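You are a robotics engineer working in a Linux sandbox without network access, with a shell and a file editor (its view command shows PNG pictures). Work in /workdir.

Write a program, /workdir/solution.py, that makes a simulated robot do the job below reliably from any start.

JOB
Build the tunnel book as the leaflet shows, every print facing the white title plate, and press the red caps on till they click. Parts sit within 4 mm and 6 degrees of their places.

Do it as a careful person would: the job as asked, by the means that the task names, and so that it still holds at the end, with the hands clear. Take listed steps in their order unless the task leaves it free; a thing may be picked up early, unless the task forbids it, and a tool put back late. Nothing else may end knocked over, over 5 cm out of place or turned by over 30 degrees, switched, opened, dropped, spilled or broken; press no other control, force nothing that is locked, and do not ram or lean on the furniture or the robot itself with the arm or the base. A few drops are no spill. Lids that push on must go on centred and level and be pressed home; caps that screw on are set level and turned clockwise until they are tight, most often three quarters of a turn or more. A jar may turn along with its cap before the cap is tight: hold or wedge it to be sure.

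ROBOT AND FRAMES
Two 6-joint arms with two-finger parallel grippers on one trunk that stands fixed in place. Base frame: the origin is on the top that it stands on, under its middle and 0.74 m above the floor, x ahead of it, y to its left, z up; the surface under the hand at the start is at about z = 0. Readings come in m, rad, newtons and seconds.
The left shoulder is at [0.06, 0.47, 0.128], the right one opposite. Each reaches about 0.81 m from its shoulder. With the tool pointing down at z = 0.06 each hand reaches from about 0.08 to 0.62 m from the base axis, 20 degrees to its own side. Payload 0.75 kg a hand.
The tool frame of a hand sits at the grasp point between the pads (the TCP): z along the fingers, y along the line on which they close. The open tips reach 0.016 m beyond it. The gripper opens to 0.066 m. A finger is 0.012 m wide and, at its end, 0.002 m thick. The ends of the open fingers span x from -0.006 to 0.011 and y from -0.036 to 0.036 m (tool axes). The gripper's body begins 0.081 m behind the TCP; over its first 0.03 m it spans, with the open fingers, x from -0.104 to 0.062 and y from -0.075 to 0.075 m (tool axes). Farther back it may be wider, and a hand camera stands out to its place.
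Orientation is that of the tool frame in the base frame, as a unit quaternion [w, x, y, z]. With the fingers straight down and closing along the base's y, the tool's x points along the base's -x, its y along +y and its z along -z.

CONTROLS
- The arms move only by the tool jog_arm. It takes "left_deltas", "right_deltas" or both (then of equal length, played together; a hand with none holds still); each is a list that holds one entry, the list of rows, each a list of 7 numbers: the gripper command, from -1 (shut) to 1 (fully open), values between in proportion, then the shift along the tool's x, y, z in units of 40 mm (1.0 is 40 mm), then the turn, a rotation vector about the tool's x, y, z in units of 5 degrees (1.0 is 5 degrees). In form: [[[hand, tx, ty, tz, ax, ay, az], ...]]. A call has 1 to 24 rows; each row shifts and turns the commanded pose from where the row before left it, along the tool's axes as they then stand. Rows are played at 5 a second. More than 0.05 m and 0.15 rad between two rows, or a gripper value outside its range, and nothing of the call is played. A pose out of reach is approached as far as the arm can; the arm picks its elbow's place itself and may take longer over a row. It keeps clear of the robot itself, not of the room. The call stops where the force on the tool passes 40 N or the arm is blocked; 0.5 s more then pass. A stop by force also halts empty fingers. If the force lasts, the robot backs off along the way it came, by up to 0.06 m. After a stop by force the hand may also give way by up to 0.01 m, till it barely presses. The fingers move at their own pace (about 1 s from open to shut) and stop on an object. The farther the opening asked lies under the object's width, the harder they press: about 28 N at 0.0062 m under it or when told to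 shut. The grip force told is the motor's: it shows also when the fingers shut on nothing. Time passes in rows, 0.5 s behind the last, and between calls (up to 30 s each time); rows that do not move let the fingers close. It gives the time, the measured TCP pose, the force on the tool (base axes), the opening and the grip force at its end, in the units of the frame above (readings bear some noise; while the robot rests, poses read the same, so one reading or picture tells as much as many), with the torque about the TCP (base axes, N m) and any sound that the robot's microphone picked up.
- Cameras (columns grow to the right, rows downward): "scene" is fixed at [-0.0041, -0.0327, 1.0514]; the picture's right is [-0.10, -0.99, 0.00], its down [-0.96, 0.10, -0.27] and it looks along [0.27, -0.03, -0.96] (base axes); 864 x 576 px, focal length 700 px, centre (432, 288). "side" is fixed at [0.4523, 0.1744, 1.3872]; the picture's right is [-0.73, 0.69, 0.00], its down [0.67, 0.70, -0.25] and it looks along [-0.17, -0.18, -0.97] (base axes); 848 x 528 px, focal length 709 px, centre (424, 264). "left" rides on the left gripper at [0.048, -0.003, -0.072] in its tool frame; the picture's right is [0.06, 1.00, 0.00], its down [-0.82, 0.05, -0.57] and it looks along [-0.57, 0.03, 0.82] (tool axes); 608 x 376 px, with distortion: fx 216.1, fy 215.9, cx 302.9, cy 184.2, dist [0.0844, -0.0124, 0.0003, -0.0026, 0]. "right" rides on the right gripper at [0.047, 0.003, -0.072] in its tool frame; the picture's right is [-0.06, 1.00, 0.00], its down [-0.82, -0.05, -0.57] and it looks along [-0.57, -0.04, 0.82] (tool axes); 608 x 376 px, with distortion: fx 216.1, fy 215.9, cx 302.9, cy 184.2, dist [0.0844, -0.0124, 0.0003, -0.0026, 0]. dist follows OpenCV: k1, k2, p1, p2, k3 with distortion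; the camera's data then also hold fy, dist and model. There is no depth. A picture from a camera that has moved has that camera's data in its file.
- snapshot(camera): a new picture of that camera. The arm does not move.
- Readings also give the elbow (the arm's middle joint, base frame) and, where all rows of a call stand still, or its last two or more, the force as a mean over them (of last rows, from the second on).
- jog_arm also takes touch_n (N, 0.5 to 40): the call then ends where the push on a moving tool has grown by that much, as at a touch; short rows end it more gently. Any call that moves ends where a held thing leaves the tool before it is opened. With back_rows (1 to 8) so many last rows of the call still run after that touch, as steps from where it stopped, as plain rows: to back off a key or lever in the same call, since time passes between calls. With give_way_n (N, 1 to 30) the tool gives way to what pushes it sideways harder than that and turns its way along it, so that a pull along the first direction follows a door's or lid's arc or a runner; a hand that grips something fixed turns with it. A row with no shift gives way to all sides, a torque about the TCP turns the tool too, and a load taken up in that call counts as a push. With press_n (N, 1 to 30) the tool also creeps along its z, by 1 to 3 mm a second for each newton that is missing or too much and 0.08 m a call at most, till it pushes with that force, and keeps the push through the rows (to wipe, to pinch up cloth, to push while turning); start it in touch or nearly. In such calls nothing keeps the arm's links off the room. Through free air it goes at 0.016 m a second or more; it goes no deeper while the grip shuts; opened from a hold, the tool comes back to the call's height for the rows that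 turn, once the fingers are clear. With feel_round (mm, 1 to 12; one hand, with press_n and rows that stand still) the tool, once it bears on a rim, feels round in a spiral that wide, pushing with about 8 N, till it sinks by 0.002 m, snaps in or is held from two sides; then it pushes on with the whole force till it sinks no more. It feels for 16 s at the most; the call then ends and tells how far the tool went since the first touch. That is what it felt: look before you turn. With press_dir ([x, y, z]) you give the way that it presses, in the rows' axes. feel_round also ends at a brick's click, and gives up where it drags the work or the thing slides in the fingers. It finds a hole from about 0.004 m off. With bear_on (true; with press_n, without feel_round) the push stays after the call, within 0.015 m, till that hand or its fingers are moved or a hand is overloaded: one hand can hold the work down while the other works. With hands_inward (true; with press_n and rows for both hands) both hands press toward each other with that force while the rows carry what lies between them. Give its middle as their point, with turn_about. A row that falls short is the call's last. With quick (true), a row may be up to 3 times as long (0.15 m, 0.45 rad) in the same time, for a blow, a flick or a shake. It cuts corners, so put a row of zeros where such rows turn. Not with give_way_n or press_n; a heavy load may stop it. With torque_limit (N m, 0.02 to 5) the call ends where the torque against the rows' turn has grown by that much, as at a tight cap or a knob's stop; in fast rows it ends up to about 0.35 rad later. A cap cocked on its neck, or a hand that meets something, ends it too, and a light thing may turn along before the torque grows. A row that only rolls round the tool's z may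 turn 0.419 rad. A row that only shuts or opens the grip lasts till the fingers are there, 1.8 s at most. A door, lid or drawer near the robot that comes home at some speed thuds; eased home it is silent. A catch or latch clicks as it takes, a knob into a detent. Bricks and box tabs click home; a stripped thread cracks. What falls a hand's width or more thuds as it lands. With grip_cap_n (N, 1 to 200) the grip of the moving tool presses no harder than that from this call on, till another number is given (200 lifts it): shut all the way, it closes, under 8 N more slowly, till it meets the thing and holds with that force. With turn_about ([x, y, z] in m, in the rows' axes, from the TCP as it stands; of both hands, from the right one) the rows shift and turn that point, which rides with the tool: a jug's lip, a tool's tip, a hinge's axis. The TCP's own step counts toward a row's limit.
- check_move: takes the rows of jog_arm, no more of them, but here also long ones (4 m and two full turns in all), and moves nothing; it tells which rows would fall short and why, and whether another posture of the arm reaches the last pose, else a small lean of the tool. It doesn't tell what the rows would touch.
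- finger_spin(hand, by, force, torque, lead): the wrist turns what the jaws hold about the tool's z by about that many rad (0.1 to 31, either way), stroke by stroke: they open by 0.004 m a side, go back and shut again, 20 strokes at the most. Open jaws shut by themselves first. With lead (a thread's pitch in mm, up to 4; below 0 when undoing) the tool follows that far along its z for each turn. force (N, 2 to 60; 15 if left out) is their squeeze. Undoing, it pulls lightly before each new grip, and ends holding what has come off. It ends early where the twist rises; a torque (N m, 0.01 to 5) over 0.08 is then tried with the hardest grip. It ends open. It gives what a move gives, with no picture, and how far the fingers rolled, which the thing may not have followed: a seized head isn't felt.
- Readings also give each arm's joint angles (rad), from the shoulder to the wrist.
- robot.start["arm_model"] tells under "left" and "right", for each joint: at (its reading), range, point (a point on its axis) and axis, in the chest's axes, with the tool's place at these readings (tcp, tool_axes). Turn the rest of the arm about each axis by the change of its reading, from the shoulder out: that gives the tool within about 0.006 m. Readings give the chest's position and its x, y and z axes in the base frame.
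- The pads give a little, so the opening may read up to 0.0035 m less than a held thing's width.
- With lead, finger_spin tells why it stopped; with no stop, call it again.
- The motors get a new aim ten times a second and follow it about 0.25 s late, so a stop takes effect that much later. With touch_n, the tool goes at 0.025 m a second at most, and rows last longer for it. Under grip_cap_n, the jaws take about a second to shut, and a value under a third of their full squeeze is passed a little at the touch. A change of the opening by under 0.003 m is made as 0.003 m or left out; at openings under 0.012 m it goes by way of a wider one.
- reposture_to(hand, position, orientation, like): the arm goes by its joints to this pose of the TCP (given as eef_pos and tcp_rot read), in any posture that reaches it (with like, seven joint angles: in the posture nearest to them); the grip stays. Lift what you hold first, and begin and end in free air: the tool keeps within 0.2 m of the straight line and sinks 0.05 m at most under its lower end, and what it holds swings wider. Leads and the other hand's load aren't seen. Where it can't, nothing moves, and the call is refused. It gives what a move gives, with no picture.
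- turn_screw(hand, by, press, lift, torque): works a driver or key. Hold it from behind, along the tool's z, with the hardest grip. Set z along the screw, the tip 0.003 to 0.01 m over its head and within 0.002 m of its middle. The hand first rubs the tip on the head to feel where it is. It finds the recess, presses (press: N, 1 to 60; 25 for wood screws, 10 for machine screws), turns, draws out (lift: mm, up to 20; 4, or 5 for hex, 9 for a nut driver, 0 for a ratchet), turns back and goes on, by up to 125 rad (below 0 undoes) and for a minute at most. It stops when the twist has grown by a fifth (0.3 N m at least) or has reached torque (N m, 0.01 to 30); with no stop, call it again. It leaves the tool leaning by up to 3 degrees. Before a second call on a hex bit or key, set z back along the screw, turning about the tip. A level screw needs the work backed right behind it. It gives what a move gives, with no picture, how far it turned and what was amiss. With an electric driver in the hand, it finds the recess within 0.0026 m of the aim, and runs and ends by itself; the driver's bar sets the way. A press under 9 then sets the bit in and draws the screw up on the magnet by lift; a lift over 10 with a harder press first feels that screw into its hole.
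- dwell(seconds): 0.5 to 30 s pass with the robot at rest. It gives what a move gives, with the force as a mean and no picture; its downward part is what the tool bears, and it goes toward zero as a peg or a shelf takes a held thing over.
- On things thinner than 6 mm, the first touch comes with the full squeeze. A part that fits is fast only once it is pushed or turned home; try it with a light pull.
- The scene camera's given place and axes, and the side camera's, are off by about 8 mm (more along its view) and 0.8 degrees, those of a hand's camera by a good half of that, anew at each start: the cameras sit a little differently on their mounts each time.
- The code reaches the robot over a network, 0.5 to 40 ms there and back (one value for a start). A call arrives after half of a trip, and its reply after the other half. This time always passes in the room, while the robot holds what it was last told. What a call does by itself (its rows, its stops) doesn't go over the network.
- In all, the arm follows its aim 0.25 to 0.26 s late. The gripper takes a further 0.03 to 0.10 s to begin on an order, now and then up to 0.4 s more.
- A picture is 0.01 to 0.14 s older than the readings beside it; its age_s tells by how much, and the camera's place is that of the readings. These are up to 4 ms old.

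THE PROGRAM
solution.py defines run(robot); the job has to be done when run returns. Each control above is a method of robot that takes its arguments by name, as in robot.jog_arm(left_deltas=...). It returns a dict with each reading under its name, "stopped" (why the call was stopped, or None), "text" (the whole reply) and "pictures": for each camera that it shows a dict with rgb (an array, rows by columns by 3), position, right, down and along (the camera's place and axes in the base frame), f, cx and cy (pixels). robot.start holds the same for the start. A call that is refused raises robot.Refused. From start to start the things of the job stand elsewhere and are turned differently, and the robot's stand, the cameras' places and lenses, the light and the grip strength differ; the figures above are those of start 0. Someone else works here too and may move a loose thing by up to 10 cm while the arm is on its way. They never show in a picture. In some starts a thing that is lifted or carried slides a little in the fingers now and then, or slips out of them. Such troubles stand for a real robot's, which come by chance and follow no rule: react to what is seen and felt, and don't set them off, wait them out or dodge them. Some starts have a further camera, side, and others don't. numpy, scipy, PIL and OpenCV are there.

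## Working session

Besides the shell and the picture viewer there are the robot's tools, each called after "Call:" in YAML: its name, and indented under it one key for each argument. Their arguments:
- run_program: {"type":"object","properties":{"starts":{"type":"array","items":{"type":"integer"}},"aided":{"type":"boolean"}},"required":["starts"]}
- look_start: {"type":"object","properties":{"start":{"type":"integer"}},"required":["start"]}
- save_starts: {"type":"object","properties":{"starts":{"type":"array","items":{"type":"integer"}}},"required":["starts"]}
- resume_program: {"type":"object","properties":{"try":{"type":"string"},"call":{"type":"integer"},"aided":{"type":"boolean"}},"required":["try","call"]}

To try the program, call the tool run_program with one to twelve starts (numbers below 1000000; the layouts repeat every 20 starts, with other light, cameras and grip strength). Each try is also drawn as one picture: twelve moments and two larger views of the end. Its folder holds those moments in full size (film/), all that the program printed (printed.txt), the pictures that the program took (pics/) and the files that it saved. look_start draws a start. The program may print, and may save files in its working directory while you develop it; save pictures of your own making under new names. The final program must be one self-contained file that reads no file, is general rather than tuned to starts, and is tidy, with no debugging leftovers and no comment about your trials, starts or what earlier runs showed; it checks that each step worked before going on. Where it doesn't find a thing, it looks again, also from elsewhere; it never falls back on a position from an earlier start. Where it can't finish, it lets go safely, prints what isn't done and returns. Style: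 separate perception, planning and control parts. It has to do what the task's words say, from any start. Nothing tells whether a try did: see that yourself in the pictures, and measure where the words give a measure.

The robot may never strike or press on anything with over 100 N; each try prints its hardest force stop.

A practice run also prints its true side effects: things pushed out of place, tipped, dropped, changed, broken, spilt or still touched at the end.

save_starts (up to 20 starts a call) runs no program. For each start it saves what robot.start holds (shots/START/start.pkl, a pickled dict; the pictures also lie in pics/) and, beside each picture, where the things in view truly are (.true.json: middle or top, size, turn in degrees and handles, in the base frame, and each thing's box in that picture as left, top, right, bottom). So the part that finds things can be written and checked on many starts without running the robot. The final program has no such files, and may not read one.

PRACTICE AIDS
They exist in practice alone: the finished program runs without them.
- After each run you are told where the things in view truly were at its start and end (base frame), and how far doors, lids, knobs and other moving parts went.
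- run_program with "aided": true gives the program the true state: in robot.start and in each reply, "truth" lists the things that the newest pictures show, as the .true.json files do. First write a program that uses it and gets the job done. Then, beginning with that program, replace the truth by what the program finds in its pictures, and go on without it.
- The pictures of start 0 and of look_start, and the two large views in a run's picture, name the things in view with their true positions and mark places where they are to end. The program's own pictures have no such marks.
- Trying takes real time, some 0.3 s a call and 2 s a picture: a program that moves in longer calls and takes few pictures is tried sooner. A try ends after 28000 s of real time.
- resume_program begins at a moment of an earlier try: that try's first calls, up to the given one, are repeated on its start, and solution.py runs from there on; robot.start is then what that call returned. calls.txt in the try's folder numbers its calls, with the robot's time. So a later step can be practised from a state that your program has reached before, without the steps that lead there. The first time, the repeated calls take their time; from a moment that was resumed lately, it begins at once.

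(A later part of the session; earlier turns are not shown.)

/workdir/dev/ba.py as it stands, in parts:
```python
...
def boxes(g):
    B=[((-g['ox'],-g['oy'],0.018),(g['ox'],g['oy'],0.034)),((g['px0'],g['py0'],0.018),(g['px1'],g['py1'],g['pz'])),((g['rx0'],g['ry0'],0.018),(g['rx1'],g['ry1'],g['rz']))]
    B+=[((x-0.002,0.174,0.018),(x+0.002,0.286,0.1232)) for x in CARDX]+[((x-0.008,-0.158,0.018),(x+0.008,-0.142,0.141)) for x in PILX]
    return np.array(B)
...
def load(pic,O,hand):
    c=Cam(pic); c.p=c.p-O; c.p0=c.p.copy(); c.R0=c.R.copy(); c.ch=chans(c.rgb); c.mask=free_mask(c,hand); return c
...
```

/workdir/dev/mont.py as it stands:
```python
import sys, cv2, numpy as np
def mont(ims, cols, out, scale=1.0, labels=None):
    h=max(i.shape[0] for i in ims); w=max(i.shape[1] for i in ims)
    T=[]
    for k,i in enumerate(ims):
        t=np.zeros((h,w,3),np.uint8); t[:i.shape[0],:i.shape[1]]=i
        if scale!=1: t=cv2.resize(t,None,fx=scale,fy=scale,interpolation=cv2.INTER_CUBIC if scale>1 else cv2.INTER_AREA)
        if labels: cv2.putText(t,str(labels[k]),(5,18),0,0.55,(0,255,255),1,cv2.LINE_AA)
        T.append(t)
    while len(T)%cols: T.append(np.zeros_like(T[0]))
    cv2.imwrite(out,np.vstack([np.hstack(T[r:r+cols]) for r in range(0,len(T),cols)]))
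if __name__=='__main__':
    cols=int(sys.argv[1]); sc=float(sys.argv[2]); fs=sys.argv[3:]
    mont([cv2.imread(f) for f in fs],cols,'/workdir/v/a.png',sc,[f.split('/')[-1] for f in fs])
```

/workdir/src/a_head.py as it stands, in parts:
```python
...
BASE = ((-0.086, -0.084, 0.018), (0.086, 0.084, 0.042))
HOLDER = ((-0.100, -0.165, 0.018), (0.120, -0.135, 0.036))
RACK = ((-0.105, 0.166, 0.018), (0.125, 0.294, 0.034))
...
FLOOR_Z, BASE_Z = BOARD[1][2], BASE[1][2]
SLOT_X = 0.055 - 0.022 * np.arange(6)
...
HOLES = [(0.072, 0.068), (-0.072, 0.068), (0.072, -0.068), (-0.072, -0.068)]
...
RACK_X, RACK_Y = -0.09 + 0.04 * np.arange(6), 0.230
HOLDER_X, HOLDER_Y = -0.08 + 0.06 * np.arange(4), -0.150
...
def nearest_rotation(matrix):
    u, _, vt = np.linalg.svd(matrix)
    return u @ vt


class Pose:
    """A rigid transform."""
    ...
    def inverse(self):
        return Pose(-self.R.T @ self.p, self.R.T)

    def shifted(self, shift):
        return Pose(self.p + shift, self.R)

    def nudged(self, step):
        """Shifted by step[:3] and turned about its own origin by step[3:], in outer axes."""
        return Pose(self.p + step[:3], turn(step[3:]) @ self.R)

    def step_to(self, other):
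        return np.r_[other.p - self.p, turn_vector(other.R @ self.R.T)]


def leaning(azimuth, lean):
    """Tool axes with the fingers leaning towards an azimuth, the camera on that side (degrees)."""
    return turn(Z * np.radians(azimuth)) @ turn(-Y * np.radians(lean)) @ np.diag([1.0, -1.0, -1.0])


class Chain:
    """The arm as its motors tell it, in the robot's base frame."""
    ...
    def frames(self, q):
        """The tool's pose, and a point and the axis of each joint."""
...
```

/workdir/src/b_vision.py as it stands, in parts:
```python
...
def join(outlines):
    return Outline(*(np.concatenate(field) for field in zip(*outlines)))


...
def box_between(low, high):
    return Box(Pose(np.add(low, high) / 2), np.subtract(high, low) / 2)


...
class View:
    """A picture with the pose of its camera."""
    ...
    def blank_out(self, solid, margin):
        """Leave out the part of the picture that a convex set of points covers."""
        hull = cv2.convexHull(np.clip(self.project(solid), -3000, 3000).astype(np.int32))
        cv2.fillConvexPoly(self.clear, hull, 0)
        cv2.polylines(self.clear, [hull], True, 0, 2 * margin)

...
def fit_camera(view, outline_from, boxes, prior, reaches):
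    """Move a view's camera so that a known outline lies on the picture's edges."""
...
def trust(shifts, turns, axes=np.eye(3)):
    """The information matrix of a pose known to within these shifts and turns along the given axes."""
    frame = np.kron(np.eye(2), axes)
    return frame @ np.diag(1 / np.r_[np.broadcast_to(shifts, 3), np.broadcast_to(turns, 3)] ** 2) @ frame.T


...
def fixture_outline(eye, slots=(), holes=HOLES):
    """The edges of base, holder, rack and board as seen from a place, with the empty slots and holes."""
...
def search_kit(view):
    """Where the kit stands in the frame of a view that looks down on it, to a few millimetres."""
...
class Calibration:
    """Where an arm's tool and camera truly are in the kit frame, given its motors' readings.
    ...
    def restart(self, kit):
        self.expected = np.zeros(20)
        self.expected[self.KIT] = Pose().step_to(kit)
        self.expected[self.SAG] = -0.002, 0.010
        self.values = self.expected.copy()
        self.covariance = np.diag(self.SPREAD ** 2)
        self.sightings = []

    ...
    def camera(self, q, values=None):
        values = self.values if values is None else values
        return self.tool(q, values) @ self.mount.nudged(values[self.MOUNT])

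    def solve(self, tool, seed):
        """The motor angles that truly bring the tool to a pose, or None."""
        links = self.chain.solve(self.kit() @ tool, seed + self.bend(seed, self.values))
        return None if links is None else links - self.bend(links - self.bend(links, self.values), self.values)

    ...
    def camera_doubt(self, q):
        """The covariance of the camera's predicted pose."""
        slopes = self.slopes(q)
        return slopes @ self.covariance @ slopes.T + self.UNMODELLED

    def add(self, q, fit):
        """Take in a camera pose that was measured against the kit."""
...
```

```bash
cd /workdir; cat > dev/t_lag.py <<'EOF'
from lib import *
rows=[]
for run in ('004_start0','004_start4','004_start15'):
    d=pickle.load(open(f'/workdir/runs/{run}/log.pkl','rb'))
    for side in ('left','right'):
        ch=Chain(d['start'],side)
        qp=np.array(d['start'][side+'_joint angles'])[Chain.USED]
        w,x,y,z=d['start'][side+'_tcp_rot']
        R=[]
        for c in d['log']:
            if c['name']!='jog_arm' or side+'_deltas' not in c['kw']: continue
            q=np.array(c['out'][side+'_joint angles'])[Chain.USED]
            cmd=c['cmd'][side] if isinstance(c['cmd'],dict) else c['cmd']
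            aim=ch.solve(Pose(*cmd),q)
            if aim is not None and np.abs(q-aim).max()<0.06:
                tool,P,A=ch.frames(q)
                wrist=P[4]; g=np.array([[np.cross(m-P[j],-Z)@A[j] if j<k else 0 for m,k in ((P[2],2),(wrist,4),(tool((0,0,-0.11)),6),(tool((-0.1,0,-0.11)),6))] for j in range(6)])
                R.append((q-aim,q-qp,g))
            qp=q
        print(run,side,len(R))
        for j in range(6):
            S=[r for r in R if abs(r[1][j])>0.02]
            A=np.array([[1,np.sign(r[1][j]),r[2][j][1]+r[2][j][2] if j<3 else r[2][j][2]] for r in S]); b=np.array([r[0][j] for r in S])*1e3
            co=np.linalg.lstsq(A,b,rcond=None)[0]; res=b-A@co
            print('  j',j+1,len(S),co,'res',np.median(np.abs(res))*1.48, 'g',A[:,2].min().round(2),A[:,2].max().round(2))
    del d
EOF
cd dev; python3 t_lag.py
```

```text
004_start0 left 87
  j 1 29 [ 0.75 -2.14  0.  ] res 2.6315491736271475 g 0.0 0.0
  j 2 29 [-25.24 -17.47  38.34] res 4.573713916577174 g 0.48 1.14
  j 3 36 [-201.53   -3.48  321.72] res 9.167737956973044 g 0.55 0.65
  j 4 20 [ -1.21  -1.15 -10.56] res 3.929681240682126 g -0.05 -0.0
  j 5 37 [   6.16   -1.57 -129.61] res 4.572619247080062 g -0.0 0.05
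  j 6 33 [    -0.17     -4.07 -15195.7 ] res 2.7617385997761414 g -0.0 0.0
004_start0 right 90
  j 1 26 [ 1.99 -2.54  0.  ] res 1.5237984692105668 g 0.0 0.0
  j 2 30 [-24.57 -17.74  38.35] res 3.113823882892132 g 0.44 1.04
  j 3 36 [-57.74  -5.58  93.16] res 3.7116271262933487 g 0.57 0.65
  j 4 20 [-6.98 -3.47 48.08] res 3.259691233760964 g -0.05 0.0
  j 5 31 [  2.18  -4.06 -44.68] res 3.016204945863338 g -0.0 0.06
  j 6 31 [     2.39     -4.01 -50136.56] res 2.5908288827770325 g -0.0 0.0
004_start4 left 90
  j 1 29 [-1.16 -2.85  0.  ] res 4.462487396719327 g 0.0 0.0
  j 2 32 [-21.06 -16.02  32.15] res 3.1854773793128324 g 0.48 1.01
  j 3 33 [-45.56  -6.56  74.65] res 6.626982957383677 g 0.56 0.65
  j 4 24 [  -5.88   -0.65 -106.29] res 3.009186939216525 g -0.05 0.0
  j 5 35 [-0.1  -1.9   8.65] res 7.827165052176873 g -0.0 0.05
  j 6 34 [    0.89    -2.55 70133.27] res 5.3174095112417605 g -0.0 0.0
004_start4 right 90
  j 1 32 [ 0.77 -1.21  0.  ] res 3.4999353148801613 g 0.0 0.0
  j 2 33 [-27.72 -16.33  35.38] res 6.828498516406337 g 0.44 1.07
  j 3 35 [-114.72   -5.04  194.99] res 8.336410531827523 g 0.57 0.64
  j 4 24 [ -5.13   1.19 -72.37] res 4.338409349298404 g -0.05 0.0
  j 5 32 [  1.44  -2.84 -39.13] res 6.7727998123053625 g -0.0 0.05
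  j 6 33 [      0.77      -2.64 -158267.16] res 2.8818639982406156 g -0.0 0.0
004_start15 left 39
  j 1 15 [-3.74 -2.23  0.  ] res 3.0192107154530032 g 0.0 0.0
  j 2 17 [-13.18 -16.61  11.35] res 6.810457883081676 g 0.48 1.13
  j 3 16 [-101.31    1.11  182.52] res 15.824222140399668 g 0.6 0.65
  j 4 13 [ -11.91   -9.04 -691.08] res 7.210154050583567 g -0.05 -0.0
  j 5 16 [-8.77  1.95  7.16] res 12.501767563077317 g 0.0 0.06
  j 6 17 [     2.17     -5.32 554270.09] res 18.049461350031404 g -0.0 -0.0
004_start15 right 90
  j 1 32 [-1.46 -1.32  0.  ] res 1.7829358058461686 g 0.0 0.0
  j 2 30 [ -9.23 -16.16  22.31] res 3.3949657948893956 g 0.45 0.95
  j 3 34 [-13.95  -5.79  23.8 ] res 2.8292673882869153 g 0.56 0.64
  j 4 21 [ -2.18  -2.28 -75.03] res 3.0434117306211244 g -0.06 -0.0
  j 5 36 [ 1.65 -3.2  42.18] res 3.210450890289234 g -0.01 0.05
  j 6 34 [     -0.24      -3.34 -266447.35] res 3.6953065759173795 g -0.0 0.0
```

```bash
cd /workdir; cat > src/d_plan.py <<'EOF'


# ======================================================================================
# Planning: the hand's shape, what stands in its way, and paths between poses
# ======================================================================================

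OPEN, TIP = 0.066, 0.016
HAND_BLOCKS = [((-0.030, -0.075, -0.105), (0.030, 0.075, -0.075)), ((-0.030, -0.030, -0.230), (0.030, 0.030, -0.105)),
               ((0.030, -0.014, -0.095), (0.062, 0.014, -0.062)), ((-0.108, -0.024, -0.137), (-0.030, 0.024, -0.096))]
FINGER_SECTIONS = [(TIP, 0.006, 0.002), (-0.05, 0.028, 0.020), (-0.075, 0.020, 0.025)]


def lattice(low, high, spacing):
    """Points on the faces of a block."""
    axes = [np.linspace(a, b, int(np.ceil((b - a) / spacing)) + 1) for a, b in zip(low, high)]
    points = np.stack(np.meshgrid(*axes, indexing="ij"), -1).reshape(-1, 3)
    return points[((points == low) | (points == high)).any(1)]


def finger_points():
    """Points on the finger of the +y side, when shut."""
    depths, widths, thicknesses = np.array(FINGER_SECTIONS[::-1]).T
    return np.array([(x * np.interp(z, depths, widths), y * np.interp(z, depths, thicknesses), z)
                     for z in np.arange(TIP, depths[0], -0.006) for x in (-1, -0.5, 0, 0.5, 1) for y in (0, 1)])


FINGER, HAND = finger_points(), np.concatenate([lattice(*block, 0.013) for block in HAND_BLOCKS])


def fingers(opening):
    return [(FINGER + Y * opening / 2) * (1, side, 1) for side in (-1, 1)]


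def hand_points(opening):
    return np.concatenate(fingers(opening) + [HAND])


def gap(points, boxes):
    """The least distance from any of the points to any of the boxes."""
    least = np.inf
    for pose, half in boxes:
        beyond = np.abs((points - pose.p) @ pose.R) - half
        least = min(least, (np.linalg.norm(np.maximum(beyond, 0), axis=1) + np.minimum(beyond.max(1), 0)).min())
    return least


def joint_line(q0, q1, pace=0.08):
    count = int(np.abs((q1 - q0) / (1, 1, 1, 1.6, 1.6, 1.6)).max() / pace) + 1
    return [q0 + (q1 - q0) * k / count for k in range(1, count + 1)]


def tool_line(calibration, q, goal, pace=0.025):
    """Joint angles along a straight move of the tool, or None."""
    start = calibration.tool(q)
    step = start.step_to(goal)
    count = int(max(np.linalg.norm(step[:3]), 0.25 * np.linalg.norm(step[3:])) / pace) + 1
    path = []
    for k in range(1, count + 1):
        q = calibration.solve(start.nudged(step * k / count), q)
        if q is None:
            return None
        path.append(q)
    return path
EOF
cat > src/e_control.py <<'EOF'


# ======================================================================================
# Control: one arm, steered by its joints through the friction of its motors
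# ======================================================================================

class Arm:
    """Moves one arm to true poses in the kit frame and takes its pictures."""

    ROW_SHIFT, ROW_TURN, MAX_ROWS = 0.04, np.radians(5), 24
    FRICTION = 1e-3 * np.array([2.3, 17.0, 6.5, 2.3, 3.5, 3.2])

    def __init__(self, robot, side):
        self.robot, self.side = robot, side
        self.chain = Chain(robot.start, side)
        self.read(robot.start)
        picture = robot.start["pictures"].get(side) or robot.snapshot(camera=side)["pictures"][side]
        axes = np.array([picture["right"], picture["down"], picture["along"]]).T
        mount = self.chain.pose(self.q).inverse() @ Pose(picture["position"], nearest_rotation(axes))
        self.calibration = Calibration(self.chain, mount)
        self.aim = self.q.copy()
        self.offset = np.zeros(6)
        self.grip = 1.0

    def read(self, reply):
        """Take in the readings; the tool's place sharpens the rounded joint angles."""
        q = np.array(reply[self.side + "_joint angles"])[Chain.USED]
        tool, jacobian = self.chain.jacobian(q)
        rows = jacobian[:3]
        miss = np.array(reply[self.side + "_eef_pos"]) - tool.p
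        self.q = q + rows.T @ np.linalg.solve(rows @ rows.T + 0.03 * np.eye(3), miss)
        self.opening = reply[self.side + "_opening"]
        self.force = np.array(reply[self.side + "_ft_force"])
        self.text = reply["text"]

    @property
    def tool(self):
        return self.calibration.tool(self.q)

    def droop(self, q):
        """How far the joints come to rest from their aims, friction aside."""
        tool, points, axes = self.chain.frames(q)
        moment = np.cross(points[4] + tool((0, 0, -0.11)) - 2 * points[1], -Z) @ axes[1]
        return self.offset + np.array([0, 0.036 * moment - 0.023, 0, 0, 0, 0])

    def synchronise(self):
        """Give the motors a known aim where the arm stands."""
        here = self.chain.pose(self.q)
        x, y, z, w = Rotation.from_matrix(here.R).as_quat()
        like = np.zeros(7)
        like[Chain.USED] = self.aim = self.q.copy()
        self.read(self.robot.reposture_to(hand=self.side, position=here.p.tolist(), orientation=[w, x, y, z],
                                          like=like.tolist()))

    def play(self, aims, **options):
        """Send the motors through these joint aims, one row each; tells why it stopped, if it did."""
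        rows, last = [], self.chain.pose(self.aim)
        for aim in aims:
            step = last.step_to(self.chain.pose(aim))
            pieces = int(max(np.linalg.norm(step[:3]) / 0.048, np.linalg.norm(step[3:]) / 0.145)) + 1
            for _ in range(pieces):
                shift, twist = step[:3] @ last.R / pieces, step[3:] @ last.R / pieces
                rows.append([self.grip, *(shift / self.ROW_SHIFT).tolist(), *(twist / self.ROW_TURN).tolist()])
                last = last.nudged(step / pieces)
        for first in range(0, len(rows), self.MAX_ROWS):
            reply = self.robot.jog_arm(**{self.side + "_deltas": [rows[first:first + self.MAX_ROWS]]}, **options)
            self.read(reply)
            if reply["stopped"] or "out of reach" in reply["text"]:
                self.aim = self.q - self.droop(self.q)
                return reply["stopped"] or "out of reach"
        self.aim = np.array(aims[-1])
        return None

    def follow(self, path, free=True):
        """Drive the joints along a path, leading each by its friction. In free air, learn from the miss."""
        aims, reached, heading = [], self.q.copy(), np.zeros(6)
        for q in path:
            moving = np.abs(q - reached) > 1e-3
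            heading[moving] = np.sign(q - reached)[moving]
            reached[moving] = q[moving]
            aims.append(q - self.droop(q) + heading * self.FRICTION)
        stop = self.play(aims + aims[-1:] * (len(path) > 1))
        if free and not stop:
            self.offset += 0.5 * np.clip(self.q - path[-1], -0.015, 0.015)
        return stop

    def slide(self, goal, pace=0.025, free=True):
        return self.follow(tool_line(self.calibration, self.q, goal, pace), free)

    def settle(self, goal, points, tolerance, tries=6):
        """Bring these points of the tool to where they are at the goal, within a tolerance along each axis."""
        q = self.calibration.solve(goal, self.q)
        for _ in range(tries):
            miss = self.tool(points) - goal(points)
            dbg('  settle', miss[0] * 1e3, (self.q - q) * 1e3, self.offset * 1e3)
            if (np.abs(miss) < tolerance).all():
                return True
            self.follow([q])
        return False

    def set_opening(self, width, **options):
        self.grip = float(np.clip(2 * width / OPEN - 1, -1, 1))
        self.play([self.aim], **options)

    def look(self):
        picture = self.robot.snapshot(camera=self.side)["pictures"][self.side]
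        view = View(picture, self.calibration.camera(self.q))
        for finger in fingers(self.opening):
            view.blank_out(self.tool(finger[finger[:, 2] > -0.05]), 4)
        return view
EOF
cat > dev/z_dev.py <<'EOF'


# ---------------------------------------------------------------- development wrapper
import pickle, time, sys, traceback, io, os
class Recorder:
    def __init__(s, robot):
        s._r = robot; s.start = robot.start; s.Refused = robot.Refused; s.log = []; s.base = 0; s.time = 0.0
    def __getattr__(s, name):
        def call(**kw):
            try: out = getattr(s._r, name)(**kw)
            except s.Refused as e:
                s.log.append(dict(name=name, kw=kw, refused=str(e))); raise
            keep = dict(out); keep['pictures'] = {c: {k: v for k, v in p.items() if k != 'rgb'} for c, p in out.get('pictures', {}).items()}
            s.log.append(dict(name=name, kw=kw, out=keep)); s.time = out.get('time', s.time)
            for c, p in out.get('pictures', {}).items():
                os.makedirs('im', exist_ok=True); cv2.imwrite('im/%04d.png' % ncall(), np.asarray(p['rgb'])[..., ::-1])
            return out
        return call
    def save(s):
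        pickle.dump(dict(start=s.start, log=s.log, base=s.base), open('log.pkl', 'wb'))
_LOG = []; _REC = [None]; _VIEWS = {}
def ncall(): return _REC[0].base + len(_REC[0].log)
def dbg(*a):
    _LOG.append(f'[{ncall()} {_REC[0].time:.0f}s] ' + ' '.join(np.array2string(x, precision=1, suppress_small=True, max_line_width=250) if isinstance(x, np.ndarray) else f'{x:.2f}' if isinstance(x, float) else str(x) for x in a))
def keep(view, **more):
    _VIEWS[ncall()] = dict(p=view.pose.p, R=view.pose.R, focal=view.focal, centre=view.centre, lens=view.lens, **{k: (v.p, v.R) if isinstance(v, Pose) else v for k, v in more.items()})
class _P(pickle.Pickler):
    def persistent_id(s, o):
        if isinstance(o, Recorder): return 'robot'
        if isinstance(o, type) and globals().get(o.__name__) is o and o.__module__ == __name__: return 'class ' + o.__name__
class _U(pickle.Unpickler):
    def persistent_load(s, k): return _REC[0] if k == 'robot' else globals()[k[6:]]
def checkpoint(name, obj):
    dbg('CHECKPOINT', name, ncall())
    with open(f'ck_{name}.pkl', 'wb') as f: _P(f).dump((ncall(), obj))
def restore():
    with open(RESUME, 'rb') as f: _REC[0].base, obj = _U(f).load()
    return obj
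_inner = run
def run(robot):
    r = Recorder(robot); _REC[0] = r
    try: _inner(r)
    except BaseException:
        dbg(traceback.format_exc()); raise
    finally:
        r.save(); open('dbg.txt', 'w').write('\n'.join(_LOG) + '\n'); pickle.dump(_VIEWS, open('views.pkl', 'wb'))
EOF
cat > dev/build.sh <<'EOF'
#!/bin/bash
# usage: [RESUME=runs/x/ck_y.pkl] build.sh files...
cd /workdir; cat "$@" dev/z_dev.py > solution.py
if [ -n "$RESUME" ]; then echo "RESUME = '/workdir/$RESUME'" >> solution.py; else echo "RESUME = None" >> solution.py; fi
python3 -c "import ast;ast.parse(open('solution.py').read())"
EOF
cat > dev/xc.py <<'EOF'

def kit_boxes():
    return [box_between(*b) for b in (HOLDER, RACK, BASE)] + [box_between((x - .002, .175, .018), (x + .002, .285, .123)) for x in RACK_X] + [box_between((x - .008, -.158, .018), (x + .008, -.142, .141)) for x in HOLDER_X]

def locate(arm, view, boxes, slots=SLOT_X, holes=HOLES, learn=True):
    cal = arm.calibration
    view.pose = pred = cal.camera(arm.q)
    doubt = cal.camera_doubt(arm.q)
    spread = np.sqrt(np.trace(doubt[:3, :3])) / 0.25 * 216
    reaches = [r for r in (10, 7, 5, 3, 2, 1.5) if r < 3 + 4 * spread]
    fit_camera(view, lambda e: fixture_outline(e, (), holes), boxes, np.linalg.inv(doubt), reaches[:-1])
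    fit = fit_camera(view, lambda e: fixture_outline(e, slots, holes), boxes, trust(0.005, 0.03), (2, 1.5, 1.5))
    dbg(arm.side, 'locate', spread, fit.agreeing, fit.tried, pred.step_to(fit.pose) * 1e3)
    if learn and fit.agreeing > 0.5 * fit.tried: cal.add(arm.q, fit)

def calibrate(arm):
    sg = 1 if arm.side == 'left' else -1
    cal = arm.calibration
    q = cal.solve(Pose((0.32, 0.06 * sg, 0.25), leaning(-100 * sg, 35)), np.array([0.9, 0.2, 1.2, 0.3, 1.0, 2.4]))
    arm.follow(joint_line(arm.q, q))
    view = arm.look()
    cal.restart(search_kit(view))
    for k, (p, az, lean) in enumerate([(None, 0, 0), ((0.0, 0.03, 0.2), 90, 35), ((0.06, 0.06, 0.18), 70, 40), ((-0.05, 0.0, 0.18), 100, 45), ((-0.03, 0.1, 0.19), 120, 15), ((-0.03, 0.08, 0.17), 170, 5),
                                    ((0.0, 0.1, 0.17), 230, 10), ((0.03, 0.2, 0.2), 100, 35), ((-0.04, 0.15, 0.2), 60, 50)]):
        if p is not None:
            q = cal.solve(Pose(np.multiply(p, (1, sg, 1)), leaning(-az * sg, lean)), arm.q)
            if q is None: dbg('no ik'); continue
            arm.follow(joint_line(arm.q, q))
            view = arm.look()
        locate(arm, view, kit_boxes())

def goto(arm, p, az, lean):
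    q = arm.calibration.solve(Pose(p, leaning(az, lean)), arm.q)
    stop = arm.follow(joint_line(arm.q, q))
    dbg('goto', arm.side, stop, q * 57.3, (arm.q - q) * 1e3)

def prepare(robot):
    L, R = Arm(robot, 'left'), Arm(robot, 'right')
    for a, sg in ((L, 1), (R, -1)):
        a.synchronise()
        a.slide(Pose((0.27, 0.33 * sg, 0.25), a.tool.R))
    calibrate(L); goto(L, (-0.03, 0.3, 0.22), -90, 20)
    calibrate(R); goto(R, (-0.03, -0.3, 0.22), 90, 20)
    checkpoint('cal', (L, R))
    return L, R
EOF
cat > dev/x3.py <<'EOF'

def both(L, R, tag):
    for a in (L, R):
        v = a.look(); keep(v, tool=L.tool)
    dbg(tag, L.tool.p * 1e3, 'open', L.opening * 1e3, 'F', L.force)

def run(robot):
    L, R = restore() if RESUME else prepare(robot)
    goto(R, (-0.14, -0.12, 0.20), 220, -10)
    R.slide(Pose((-0.14, -0.12, 0.09), leaning(220, -15)))
    lean = leaning(-90, 35)
    for i, rack in ((0, 4), (1, 1)):
        L.set_opening(0.02)
        goto(L, (RACK_X[rack], RACK_Y, 0.19), -90, 35)
        grasp = Pose((RACK_X[rack], RACK_Y, 0.117), lean)
        L.slide(grasp.shifted(Z * 0.025)); L.settle(grasp.shifted(Z * 0.025), np.zeros((1, 3)), 0.0015)
        L.slide(grasp, 0.01); L.settle(grasp, np.zeros((1, 3)), (0.0007, 0.0015, 0.0015))
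        both(L, R, 'at card')
        L.set_opening(0)
        held = L.tool.inverse() @ Pose((RACK_X[rack], RACK_Y, FLOOR_Z))
        held.p[1] = 0; held.R = lean.T
        both(L, R, 'gripped')
        L.slide(L.tool.shifted(Z * 0.025), 0.008, False)
        L.slide(L.tool.shifted(Z * 0.095))
        at = lambda z: Pose((SLOT_X[i], 0, z)) @ held.inverse()
        L.slide(at(0.137))
        both(L, R, 'carried')
        L.slide(at(0.05))
        feet = held([(0, 0, 0), (0, -0.055, 0), (0, 0.055, 0)])
        L.settle(at(0.047), feet, (0.0008, 0.0006, 0.002))
        both(L, R, 'above')
        L.slide(at(0.035), 0.004, False); dbg('miss', (L.tool(feet) - at(0.035)(feet)).ravel() * 1e3)
        both(L, R, 'in')
        L.slide(at(0.019), 0.005, False); dbg('miss', (L.tool(feet) - at(0.019)(feet)).ravel() * 1e3)
        both(L, R, 'down')
        L.set_opening(0.014)
        L.slide(L.tool.shifted(Z * 0.06), 0.015)
        both(L, R, 'left')
    checkpoint('two', (L, R))
EOF
dev/build.sh src/a_head.py src/b_vision.py src/d_plan.py src/e_control.py dev/xc.py dev/x3.py
```

```text
(no output)
```

Call:
run_program:
  starts: [1]
  aided: true

```text
start 1: the program ran to its end; ended at 111 s after 104 calls; force stops 0; side effects: none; picture: runs/010_start1/film.png
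truly, at the start (base frame, m): black scene card middle [0.325, 0.25, 0.071], turned -90.0 degrees; green scene card middle [0.445, 0.25, 0.071], turned -90.0 degrees; teal scene card middle [0.245, 0.25, 0.071], turned -90.0 degrees; blue scene card middle [0.365, 0.25, 0.071], turned -90.0 degrees; purple scene card middle [0.285, 0.25, 0.071], turned -90.0 degrees; orange scene card middle [0.405, 0.25, 0.071], turned -90.0 degrees; pillar middle [0.255, -0.13, 0.08], turned 90.0 degrees; pillar middle [0.315, -0.13, 0.08], turned 90.0 degrees; pillar middle [0.375, -0.13, 0.08], turned 90.0 degrees; pillar middle [0.435, -0.13, 0.08], turned 90.0 degrees; top rail middle [0.345, -0.253, 0.023], turned -105.0 degrees; top rail middle [0.418, -0.335, 0.023], turned 98.0 degrees; red end cap middle [0.166, -0.232, 0.009], turned 78.0 degrees; red end cap middle [0.315, -0.192, 0.027], turned 90.0 degrees; red end cap middle [0.479, -0.182, 0.027], turned -34.0 degrees; red end cap middle [0.479, -0.038, 0.027], turned -51.0 degrees
truly, at the end (base frame, m): black scene card middle [0.325, 0.25, 0.071], turned -90.0 degrees; green scene card middle [0.445, 0.25, 0.071], turned -90.0 degrees; teal scene card middle [0.245, 0.25, 0.071], turned -90.0 degrees; blue scene card middle [0.365, 0.25, 0.071], turned -90.0 degrees; purple scene card middle [0.37, 0.019, 0.077], turned -90.0 degrees; orange scene card middle [0.393, 0.019, 0.077], turned -90.0 degrees; pillar middle [0.255, -0.13, 0.08], turned 90.0 degrees; pillar middle [0.315, -0.13, 0.08], turned 90.0 degrees; pillar middle [0.375, -0.13, 0.08], turned 90.0 degrees; pillar middle [0.435, -0.13, 0.08], turned 90.0 degrees; top rail middle [0.345, -0.253, 0.023], turned -105.0 degrees; top rail middle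 [0.418, -0.335, 0.023], turned 98.0 degrees; red end cap middle [0.166, -0.232, 0.009], turned 78.0 degrees; red end cap middle [0.315, -0.192, 0.027], turned 90.0 degrees; red end cap middle [0.479, -0.182, 0.027], turned -34.0 degrees; red end cap middle [0.479, -0.038, 0.027], turned -51.0 degrees
```

```bash
cd /workdir; cat runs/010_start1/dbg.txt
```

```text
[6 10s] left locate 52.70 276 285 [  4.6  15.5  -1.2 -45.   21.7  15.4]
[8 11s] left locate 1.77 258 266 [ 0.9 -0.3 -0.2  1.7  1.5  0.5]
[10 13s] left locate 2.09 191 205 [-0.7 -0.6  0.3 -0.1 -0.7  0.5]
[12 14s] left locate 1.57 189 209 [ 0.5 -1.2 -0.5 -0.2 -1.5  0.3]
[14 16s] left locate 1.32 149 155 [ 1.   0.5  0.9 -2.   0.9  0.5]
[16 19s] left locate 1.34 174 178 [-0.5 -0.6 -0.2  2.5 -0.3  1. ]
[18 22s] left locate 1.14 202 203 [ 0.3  0.3  0.7  0.9  4.6 -0.1]
[21 29s] left locate 1.12 123 148 [ 0.8  1.7  0.8 -7.3  0.5 -1.1]
[23 31s] left locate 0.90 252 288 [ 0.5  0.6 -0.2 -0.7  0.4  0.2]
[24 33s] goto left None [ 19.6 -18.7 113.1  16.7  79.8 106.4] [ 5.1  4.9  2.7 -1.6 -4.7  4.2]
[26 36s] right locate 52.83 232 248 [  7.5   7.8 -12.9 -10.4  18.3  22.7]
[28 38s] right locate 2.51 254 259 [ 2.5  1.   0.7 -1.   0.9 -3.8]
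[30 40s] right locate 2.20 195 211 [-0.7  0.9 -0.6  1.1  0.  -0.1]
[32 41s] right locate 1.58 193 209 [-0.9  3.3  1.1  5.3  4.1  5.8]
[34 43s] right locate 1.19 172 183 [-0.3  0.7  0.1 -1.2 -1.4  1. ]
[36 46s] right locate 1.24 180 188 [ 0.8  0.1  0.9  0.6  5.2 -0.2]
[38 49s] right locate 1.09 189 200 [-0.9 -0.4 -0.4  2.  -1.6  0.5]
[41 56s] right locate 1.00 104 136 [-0.8 -0.1 -0.7 -1.2  0.3 -0.7]
[43 58s] right locate 0.88 259 291 [-1.   0.6  1.2  4.3 -0.6  3.9]
[44 61s] goto right None [ 27.6 -17.5 112.   18.1  73.9 114.9] [ 6.6 -0.3  1.6 -0.3 -4.1  8.9]
[44 61s] CHECKPOINT cal 44
[45 66s] goto right None [74.1  1.2 94.7 -5.8 73.6 35.3] [-1.   4.1 -2.3 -3.4  0.1  0.3]
[48 71s] goto left None [ 18.1   2.2 101.6  33.5  69.2  96.2] [-0.1  1.2  3.6 -3.4 -8.3 -3. ]
[49 72s]   settle [1.5 0.3 0.1] [-0.8  0.3 -0.8 -0.3 -5.5  2.5] [-0.1 12.8  8.4 -1.6 -3.7  0.1]
[50 73s]   settle [ 0.1 -0.1  0.8] [-0.9 -0.6 -1.   2.   2.2 -1.6] [-0.6 12.5  7.9 -0.6 -2.7 -0.7]
[52 73s] at card [ 70.1 229.9 117.8] open 20.00 F [2.5 0.5 6.5]
[55 74s] gripped [ 70.1 230.1 117.6] open 1.90 F [0.3 1.7 3.3]
[60 80s] carried [ 52.9   1.3 239.1] open 1.90 F [-13.8  16.3  -9.6]
[61 82s]   settle [-0.4 -1.   6. ] [ 0.8 -9.2 -2.9  0.4  3.7  4.2] [ 1.6  7.4  9.1 -4.6  1.6  4.8]
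[62 82s]   settle [ 0.6 -0.9  1.3] [ 1.1 -3.9  3.5  0.6 -7.4 -0.8] [ 2.1  5.4 10.9 -4.3 -2.1  4.5]
[63 83s]   settle [-0.5  0.2 -0.9] [ 0.9  1.5 -0.2 -1.5  1.6 -0.8] [ 2.6  6.2 10.7 -5.1 -1.3  4.1]
[65 83s] above [ 54.5   0.  145.6] open 1.90 F [-12.9  13.   -2.8]
[66 85s] miss [-0.3 -0.5  1.9 -0.6 -0.5  1.9 -0.  -0.5  2. ]
[68 85s] in [ 54.6  -0.5 136.5] open 1.90 F [ 2.9 -2.4  5.8]
[69 86s] miss [ 1.2 -2.3  4.7  1.2 -2.3  5.3  1.3 -2.3  4.2]
[71 86s] down [ 56.2  -1.3 123.3] open 1.90 F [ 5.3 -4.2 11.1]
[75 89s] left [ 56.7   0.4 175.1] open 13.70 F [-1.7  1.3 -8.9]
[77 93s] goto left None [ 26.3 -18.7 123.6  33.   63.7 102.4] [  0.8   0.7 -10.6  -0.    7.4   1.1]
[78 94s]   settle [ 0.3  0.9 -0.2] [-1.9 -0.2 -0.5 -3.9  1.4  4.4] [ 1.   9.3  7.2 -6.3  3.2  2.6]
[79 96s]   settle [-0.2  0.8 -1.2] [-2.1 -0.   4.7  2.5 -3.2  1.3] [-0.1  9.3  9.6 -5.   1.6  3.2]
[81 96s] at card [-50.2 230.8 115.8] open 20.00 F [2.8 0.1 7.7]
[84 97s] gripped [-49.7 230.6 115.4] open 1.90 F [0.9 0.3 6.6]
[89 102s] carried [ 33.7   0.6 235.3] open 1.90 F [-13.3  15.   -8.4]
[90 104s]   settle [ 0.1 -2.4  5.1] [ 1.5 -3.7 -8.9  1.4  5.2 -0.5] [-0.3  7.2  9.7 -2.2  1.  -1.3]
[91 105s]   settle [ 0.3 -0.7  1. ] [-0.2  0.4 -3.2  1.3  1.4 -1.5] [-0.4  7.4  8.1 -1.6  1.7 -2. ]
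[92 106s]   settle [ 0.2  0.2 -0.4] [-0.4  0.5  0.6 -0.3 -0.9  1.5] [-0.6  7.7  8.4 -1.7  1.2 -1.2]
[94 106s] above [ 33.3   0.8 144. ] open 1.90 F [ 6.1 -7.3  2.7]
[95 107s] miss [ 0.5 -0.6  0.4  0.7 -0.6  0.6  0.3 -0.6  0.3]
[97 107s] in [ 33.4   0.3 132.9] open 1.90 F [ 2.8 -0.6  5.5]
[98 108s] miss [ 1.8 -2.2  4.7  2.2 -2.2  5.3  1.3 -2.2  4.2]
[100 108s] down [ 34.4  -0.5 121.2] open 1.90 F [ 5.  -3.7 12.2]
[104 111s] left [ 32.9  -1.6 174.6] open 13.70 F [-0.1  0.2 -8.1]
[104 111s] CHECKPOINT two 104
```

```bash
cd /workdir; ls runs/010_start1/im | tr '\n' ' '; cd runs/010_start1/im; python3 /workdir/dev/mont.py 3 1.0 0051.png 0054.png 0059.png 0064.png 0065.png 0071.png 0093.png 0094.png 0104.png
```

```text
0006.png 0008.png 0010.png 0012.png 0014.png 0016.png 0018.png 0021.png 0023.png 0026.png 0028.png 0030.png 0032.png 0034.png 0036.png 0038.png 0041.png 0043.png 0051.png 0052.png 0054.png 0055.png 0059.png 0060.png 0064.png 0065.png 0067.png 0068.png 0070.png 0071.png 0074.png 0075.png 0080.png 0081.png 0083.png 0084.png 0088.png 0089.png 0093.png 0094.png 0096.png 0097.png 0099.png 0100.png 0103.png 0104.png 
```

View /workdir/v/a.png

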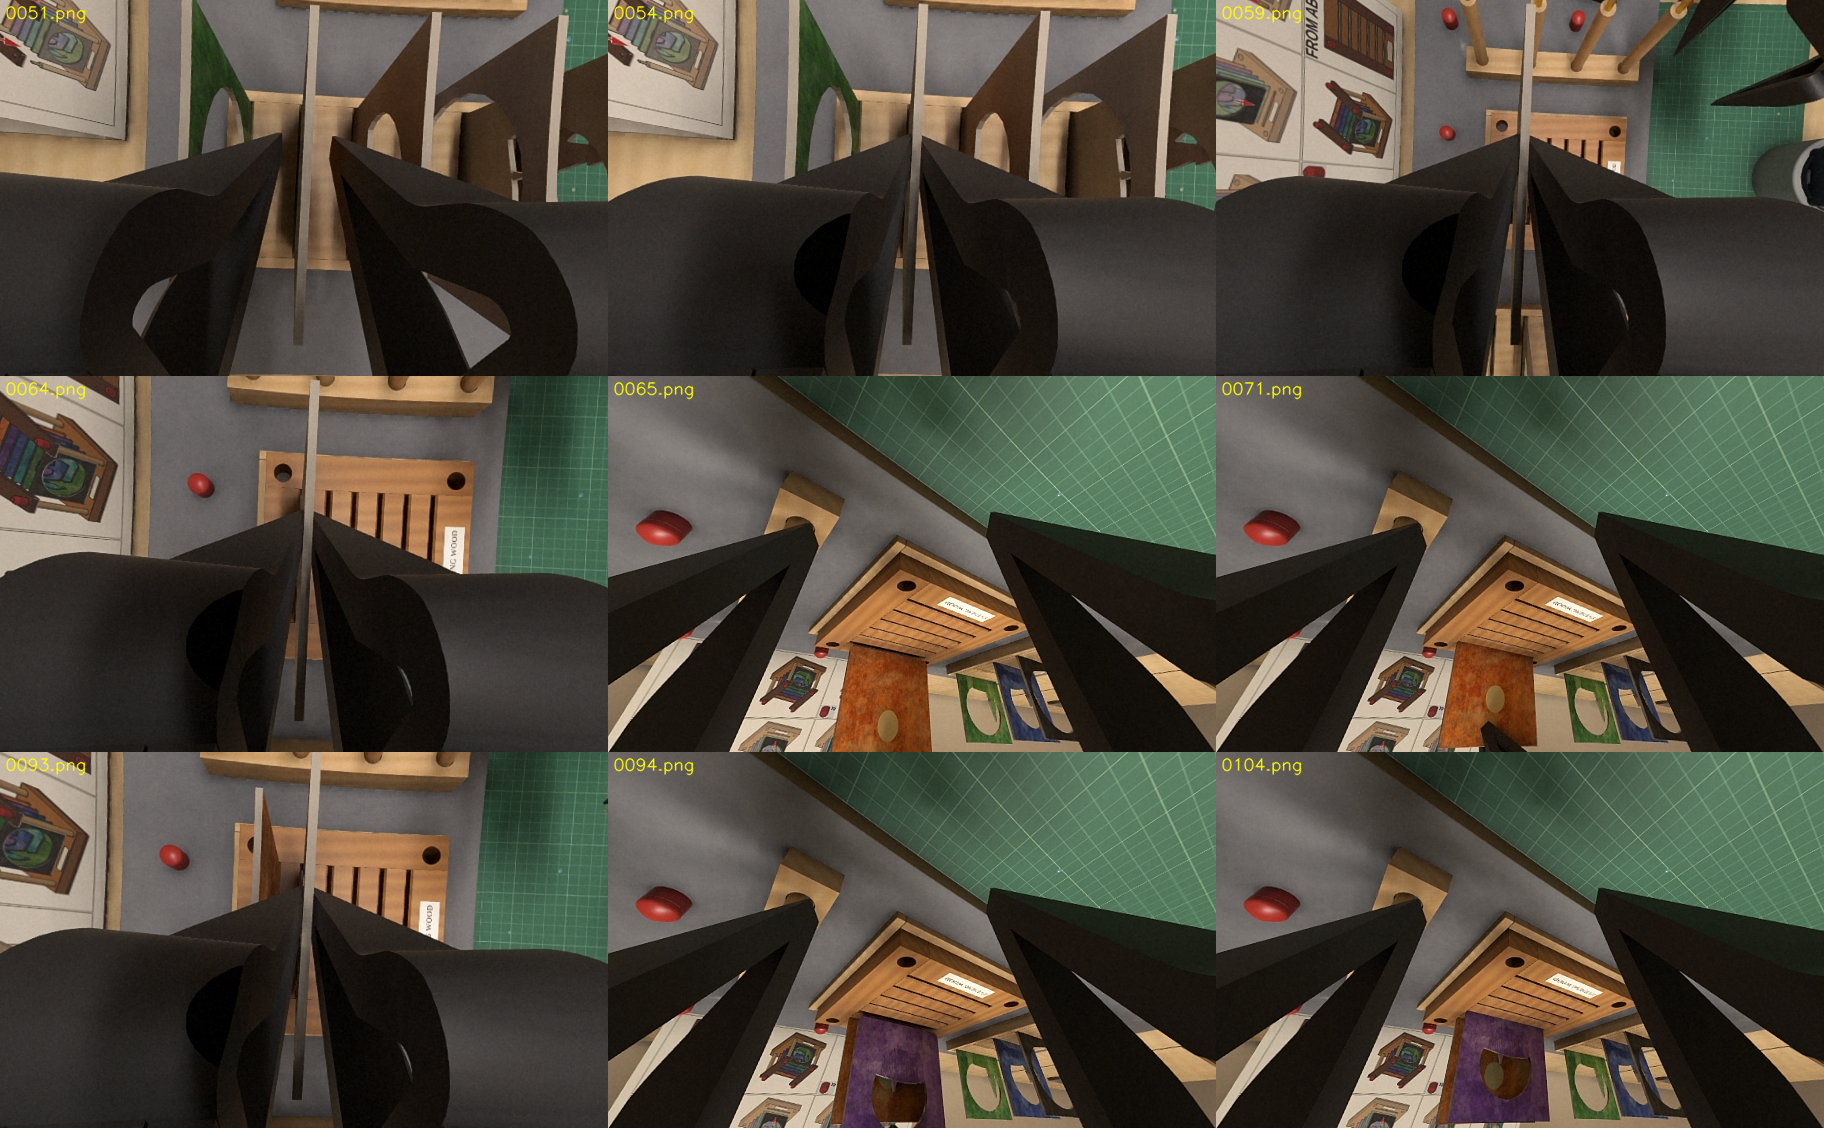

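```bash
cd /workdir; cat > dev/x3.py <<'EOF'

def both(L, R, tag):
    for a in (L, R):
        v = a.look(); keep(v, tool=R.tool)
    dbg(tag, R.tool.p * 1e3, 'open', R.opening * 1e3, 'F', R.force)

def run(robot):
    L, R = restore()
    R.slide(R.tool.shifted(Z * 0.11))
    goto(R, (-0.05, -0.25, 0.22), 90, 20)
    goto(L, (-0.13, 0.0, 0.22), -50, 30)
    L.slide(Pose((-0.15, 0.0, 0.08), leaning(-40, 50)))
    for hole, k, ln in ((3, 0, 15), (2, 3, 15)):
        lean = leaning(90, ln)
        R.set_opening(0.032)
        goto(R, (HOLDER_X[k], HOLDER_Y, 0.19), 90, ln)
        grasp = Pose((HOLDER_X[k], HOLDER_Y, 0.105), lean)
        R.slide(grasp.shifted(Z * 0.045)); R.settle(grasp.shifted(Z * 0.045), np.zeros((1, 3)), 0.002)
        R.slide(grasp, 0.012); R.settle(grasp, np.zeros((1, 3)), (0.0007, 0.001, 0.0015))
        both(L, R, 'at pillar')
        R.set_opening(0)
        held = R.tool.inverse() @ Pose((HOLDER_X[k], HOLDER_Y, FLOOR_Z))
        held.p[1] = 0; held.R = lean.T
        both(L, R, 'gripped')
        R.slide(R.tool.shifted(Z * 0.025), 0.006, False)
        R.slide(R.tool.shifted(Z * 0.025))
        at = lambda z: Pose((*HOLES[hole], z)) @ held.inverse()
        R.slide(at(0.07))
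        both(L, R, 'carried')
        R.slide(at(0.05))
        feet = held([(0, 0, 0)])
        R.settle(at(0.046), feet, (0.0005, 0.0005, 0.002), 10)
        both(L, R, 'above')
        R.slide(at(0.036), 0.003, False); dbg('miss', (R.tool(feet) - at(0.036)(feet)).ravel() * 1e3)
        both(L, R, 'in')
        if (R.tool(feet) - at(0.036)(feet))[0, 2] > 0.003: break
        R.slide(at(0.025), 0.005, False); dbg('miss', (R.tool(feet) - at(0.025)(feet)).ravel() * 1e3)
        both(L, R, 'down')
        R.set_opening(0.026)
        R.slide(R.tool.shifted(Z * 0.06), 0.015)
        both(L, R, 'left')
    checkpoint('pillars', (L, R))
EOF
RESUME=runs/010_start1/ck_two.pkl dev/build.sh src/a_head.py src/b_vision.py src/d_plan.py src/e_control.py dev/xc.py dev/x3.py; tail -3 runs/010_start1/calls.txt
```

```text
102 111.2 s jog_arm
103 111.2 s snapshot
104 111.3 s snapshot
```

Call:
resume_program:
  try: "010_start1"
  call: 104
  aided: true

```text
start 1: the program ran to its end; ended at 138 s after 28 calls; force stops 0; side effects: tunnel pillar0 is still touched; picture: runs/011_start1/film.png
truly, at the start (base frame, m): black scene card middle [0.325, 0.25, 0.071], turned -90.0 degrees; green scene card middle [0.445, 0.25, 0.071], turned -90.0 degrees; teal scene card middle [0.245, 0.25, 0.071], turned -90.0 degrees; blue scene card middle [0.365, 0.25, 0.071], turned -90.0 degrees; purple scene card middle [0.285, 0.25, 0.071], turned -90.0 degrees; orange scene card middle [0.405, 0.25, 0.071], turned -90.0 degrees; pillar middle [0.255, -0.13, 0.08], turned 90.0 degrees; pillar middle [0.315, -0.13, 0.08], turned 90.0 degrees; pillar middle [0.375, -0.13, 0.08], turned 90.0 degrees; pillar middle [0.435, -0.13, 0.08], turned 90.0 degrees;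 top rail middle [0.345, -0.253, 0.023], turned -105.0 degrees; top rail middle [0.418, -0.335, 0.023], turned 98.0 degrees; red end cap middle [0.166, -0.232, 0.009], turned 78.0 degrees; red end cap middle [0.315, -0.192, 0.027], turned 90.0 degrees; red end cap middle [0.479, -0.182, 0.027], turned -34.0 degrees; red end cap middle [0.479, -0.038, 0.027], turned -51.0 degrees
truly, at the end (base frame, m): black scene card middle [0.325, 0.25, 0.071], turned -90.0 degrees; green scene card middle [0.445, 0.25, 0.071], turned -90.0 degrees; teal scene card middle [0.245, 0.25, 0.071], turned -90.0 degrees; blue scene card middle [0.365, 0.25, 0.071], turned -90.0 degrees; purple scene card middle [0.37, 0.019, 0.077], turned -90.0 degrees; orange scene card middle [0.393, 0.019, 0.077], turned -90.0 degrees; pillar middle [0.262, -0.046, 0.103], turned 90.0 degrees; pillar middle [0.315, -0.13, 0.08], turned 90.0 degrees; pillar middle [0.375, -0.13, 0.08], turned 90.0 degrees; pillar middle [0.435, -0.13, 0.08], turned 90.0 degrees; top rail middle [0.345, -0.253, 0.023], turned -105.0 degrees; top rail middle [0.418, -0.335, 0.023], turned 98.0 degrees; red end cap middle [0.166, -0.232, 0.009], turned 78.0 degrees; red end cap middle [0.315, -0.192, 0.027], turned 90.0 degrees; red end cap middle [0.479, -0.182, 0.027], turned -34.0 degrees; red end cap middle [0.479, -0.038, 0.027], turned -51.0 degrees
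```

```bash
cd /workdir; d=$(ls -d runs/* | tail -1); echo $d; cat $d/dbg.txt
```

```text
runs/011_start1
[107 120s] goto right None [ 38.8 -15.4 110.2  16.1  70.4 125.9] [-1.9 -2.6  3.2 -2.  -1.7 -4.8]
[108 121s] goto left out of reach [ 78.4   4.9  90.3 -18.3  58.8 213. ] [-234.8  125.7  -97.3  341.7  -13.6 -661.1]
[111 125s] goto right None [ 57.4  -2.1 101.2   8.5  65.9 145.2] [-0.9 -5.3  9.2 -1.9 -5.8 -2.9]
[112 126s]   settle [-0.  -1.8 -0.7] [-0.5 -4.2  7.1 -4.4 -2.8  2.5] [ 0.2 11.2 11.6 -2.4 -2.9 -1.9]
[113 128s]   settle [ 1.6  1.2 -1.3] [-1.1  7.  -3.9 -1.  -3.9  0.9] [-0.4 14.6  9.7 -2.8 -4.9 -1.5]
[114 128s]   settle [-0.3  0.4 -1.1] [ 1.7  5.2 -3.4 -1.4  3.7  3.9] [ 0.5 17.2  8.  -3.6 -3.   0.5]
[116 128s] at pillar [ -80.3 -149.6  103.9] open 31.80 F [ 7.4  9.6 -2.9]
[119 130s] gripped [ -80.4 -149.6  104.2] open 12.60 F [ 6.8 11.4  0. ]
[124 134s] carried [-72.4 -67.9 158.4] open 12.20 F [ -4.5 -10.8  -1.4]
[125 134s]   settle [-0.3  1.1  6.1] [-2.  -9.7 -5.3  6.4  6.7 -1.3] [ 1.5 14.9  4.1 -2.3  0.6  3. ]
[126 135s]   settle [0.6 0.  0.8] [-0.7 -0.2 -2.3 -0.9  2.   0.7] [ 1.1 14.8  3.  -2.7  1.5  3.4]
[127 136s]   settle [-0.5 -0.1 -0.5] [ 0.  -0.6  2.9  1.4 -2.4  0.7] [ 1.2 14.5  4.4 -2.   0.3  3.7]
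[129 136s] above [-72.4 -68.1 131.7] open 12.20 F [3.3 6.  2.6]
[130 138s] miss [-0.3  3.1  5.4]
[132 138s] in [-72.4 -66.1 127.6] open 12.20 F [ 1.8  2.2 12. ]
[132 138s] CHECKPOINT pillars 132
```

```bash
cd /workdir; ls runs/011_start1/im | tr '\n' ' '; cd runs/011_start1/im; python3 /workdir/dev/mont.py 3 1.0 0116.png 0119.png 0124.png 0129.png 0132.png 0123.png
```

```text
0115.png 0116.png 0118.png 0119.png 0123.png 0124.png 0128.png 0129.png 0131.png 0132.png 
```

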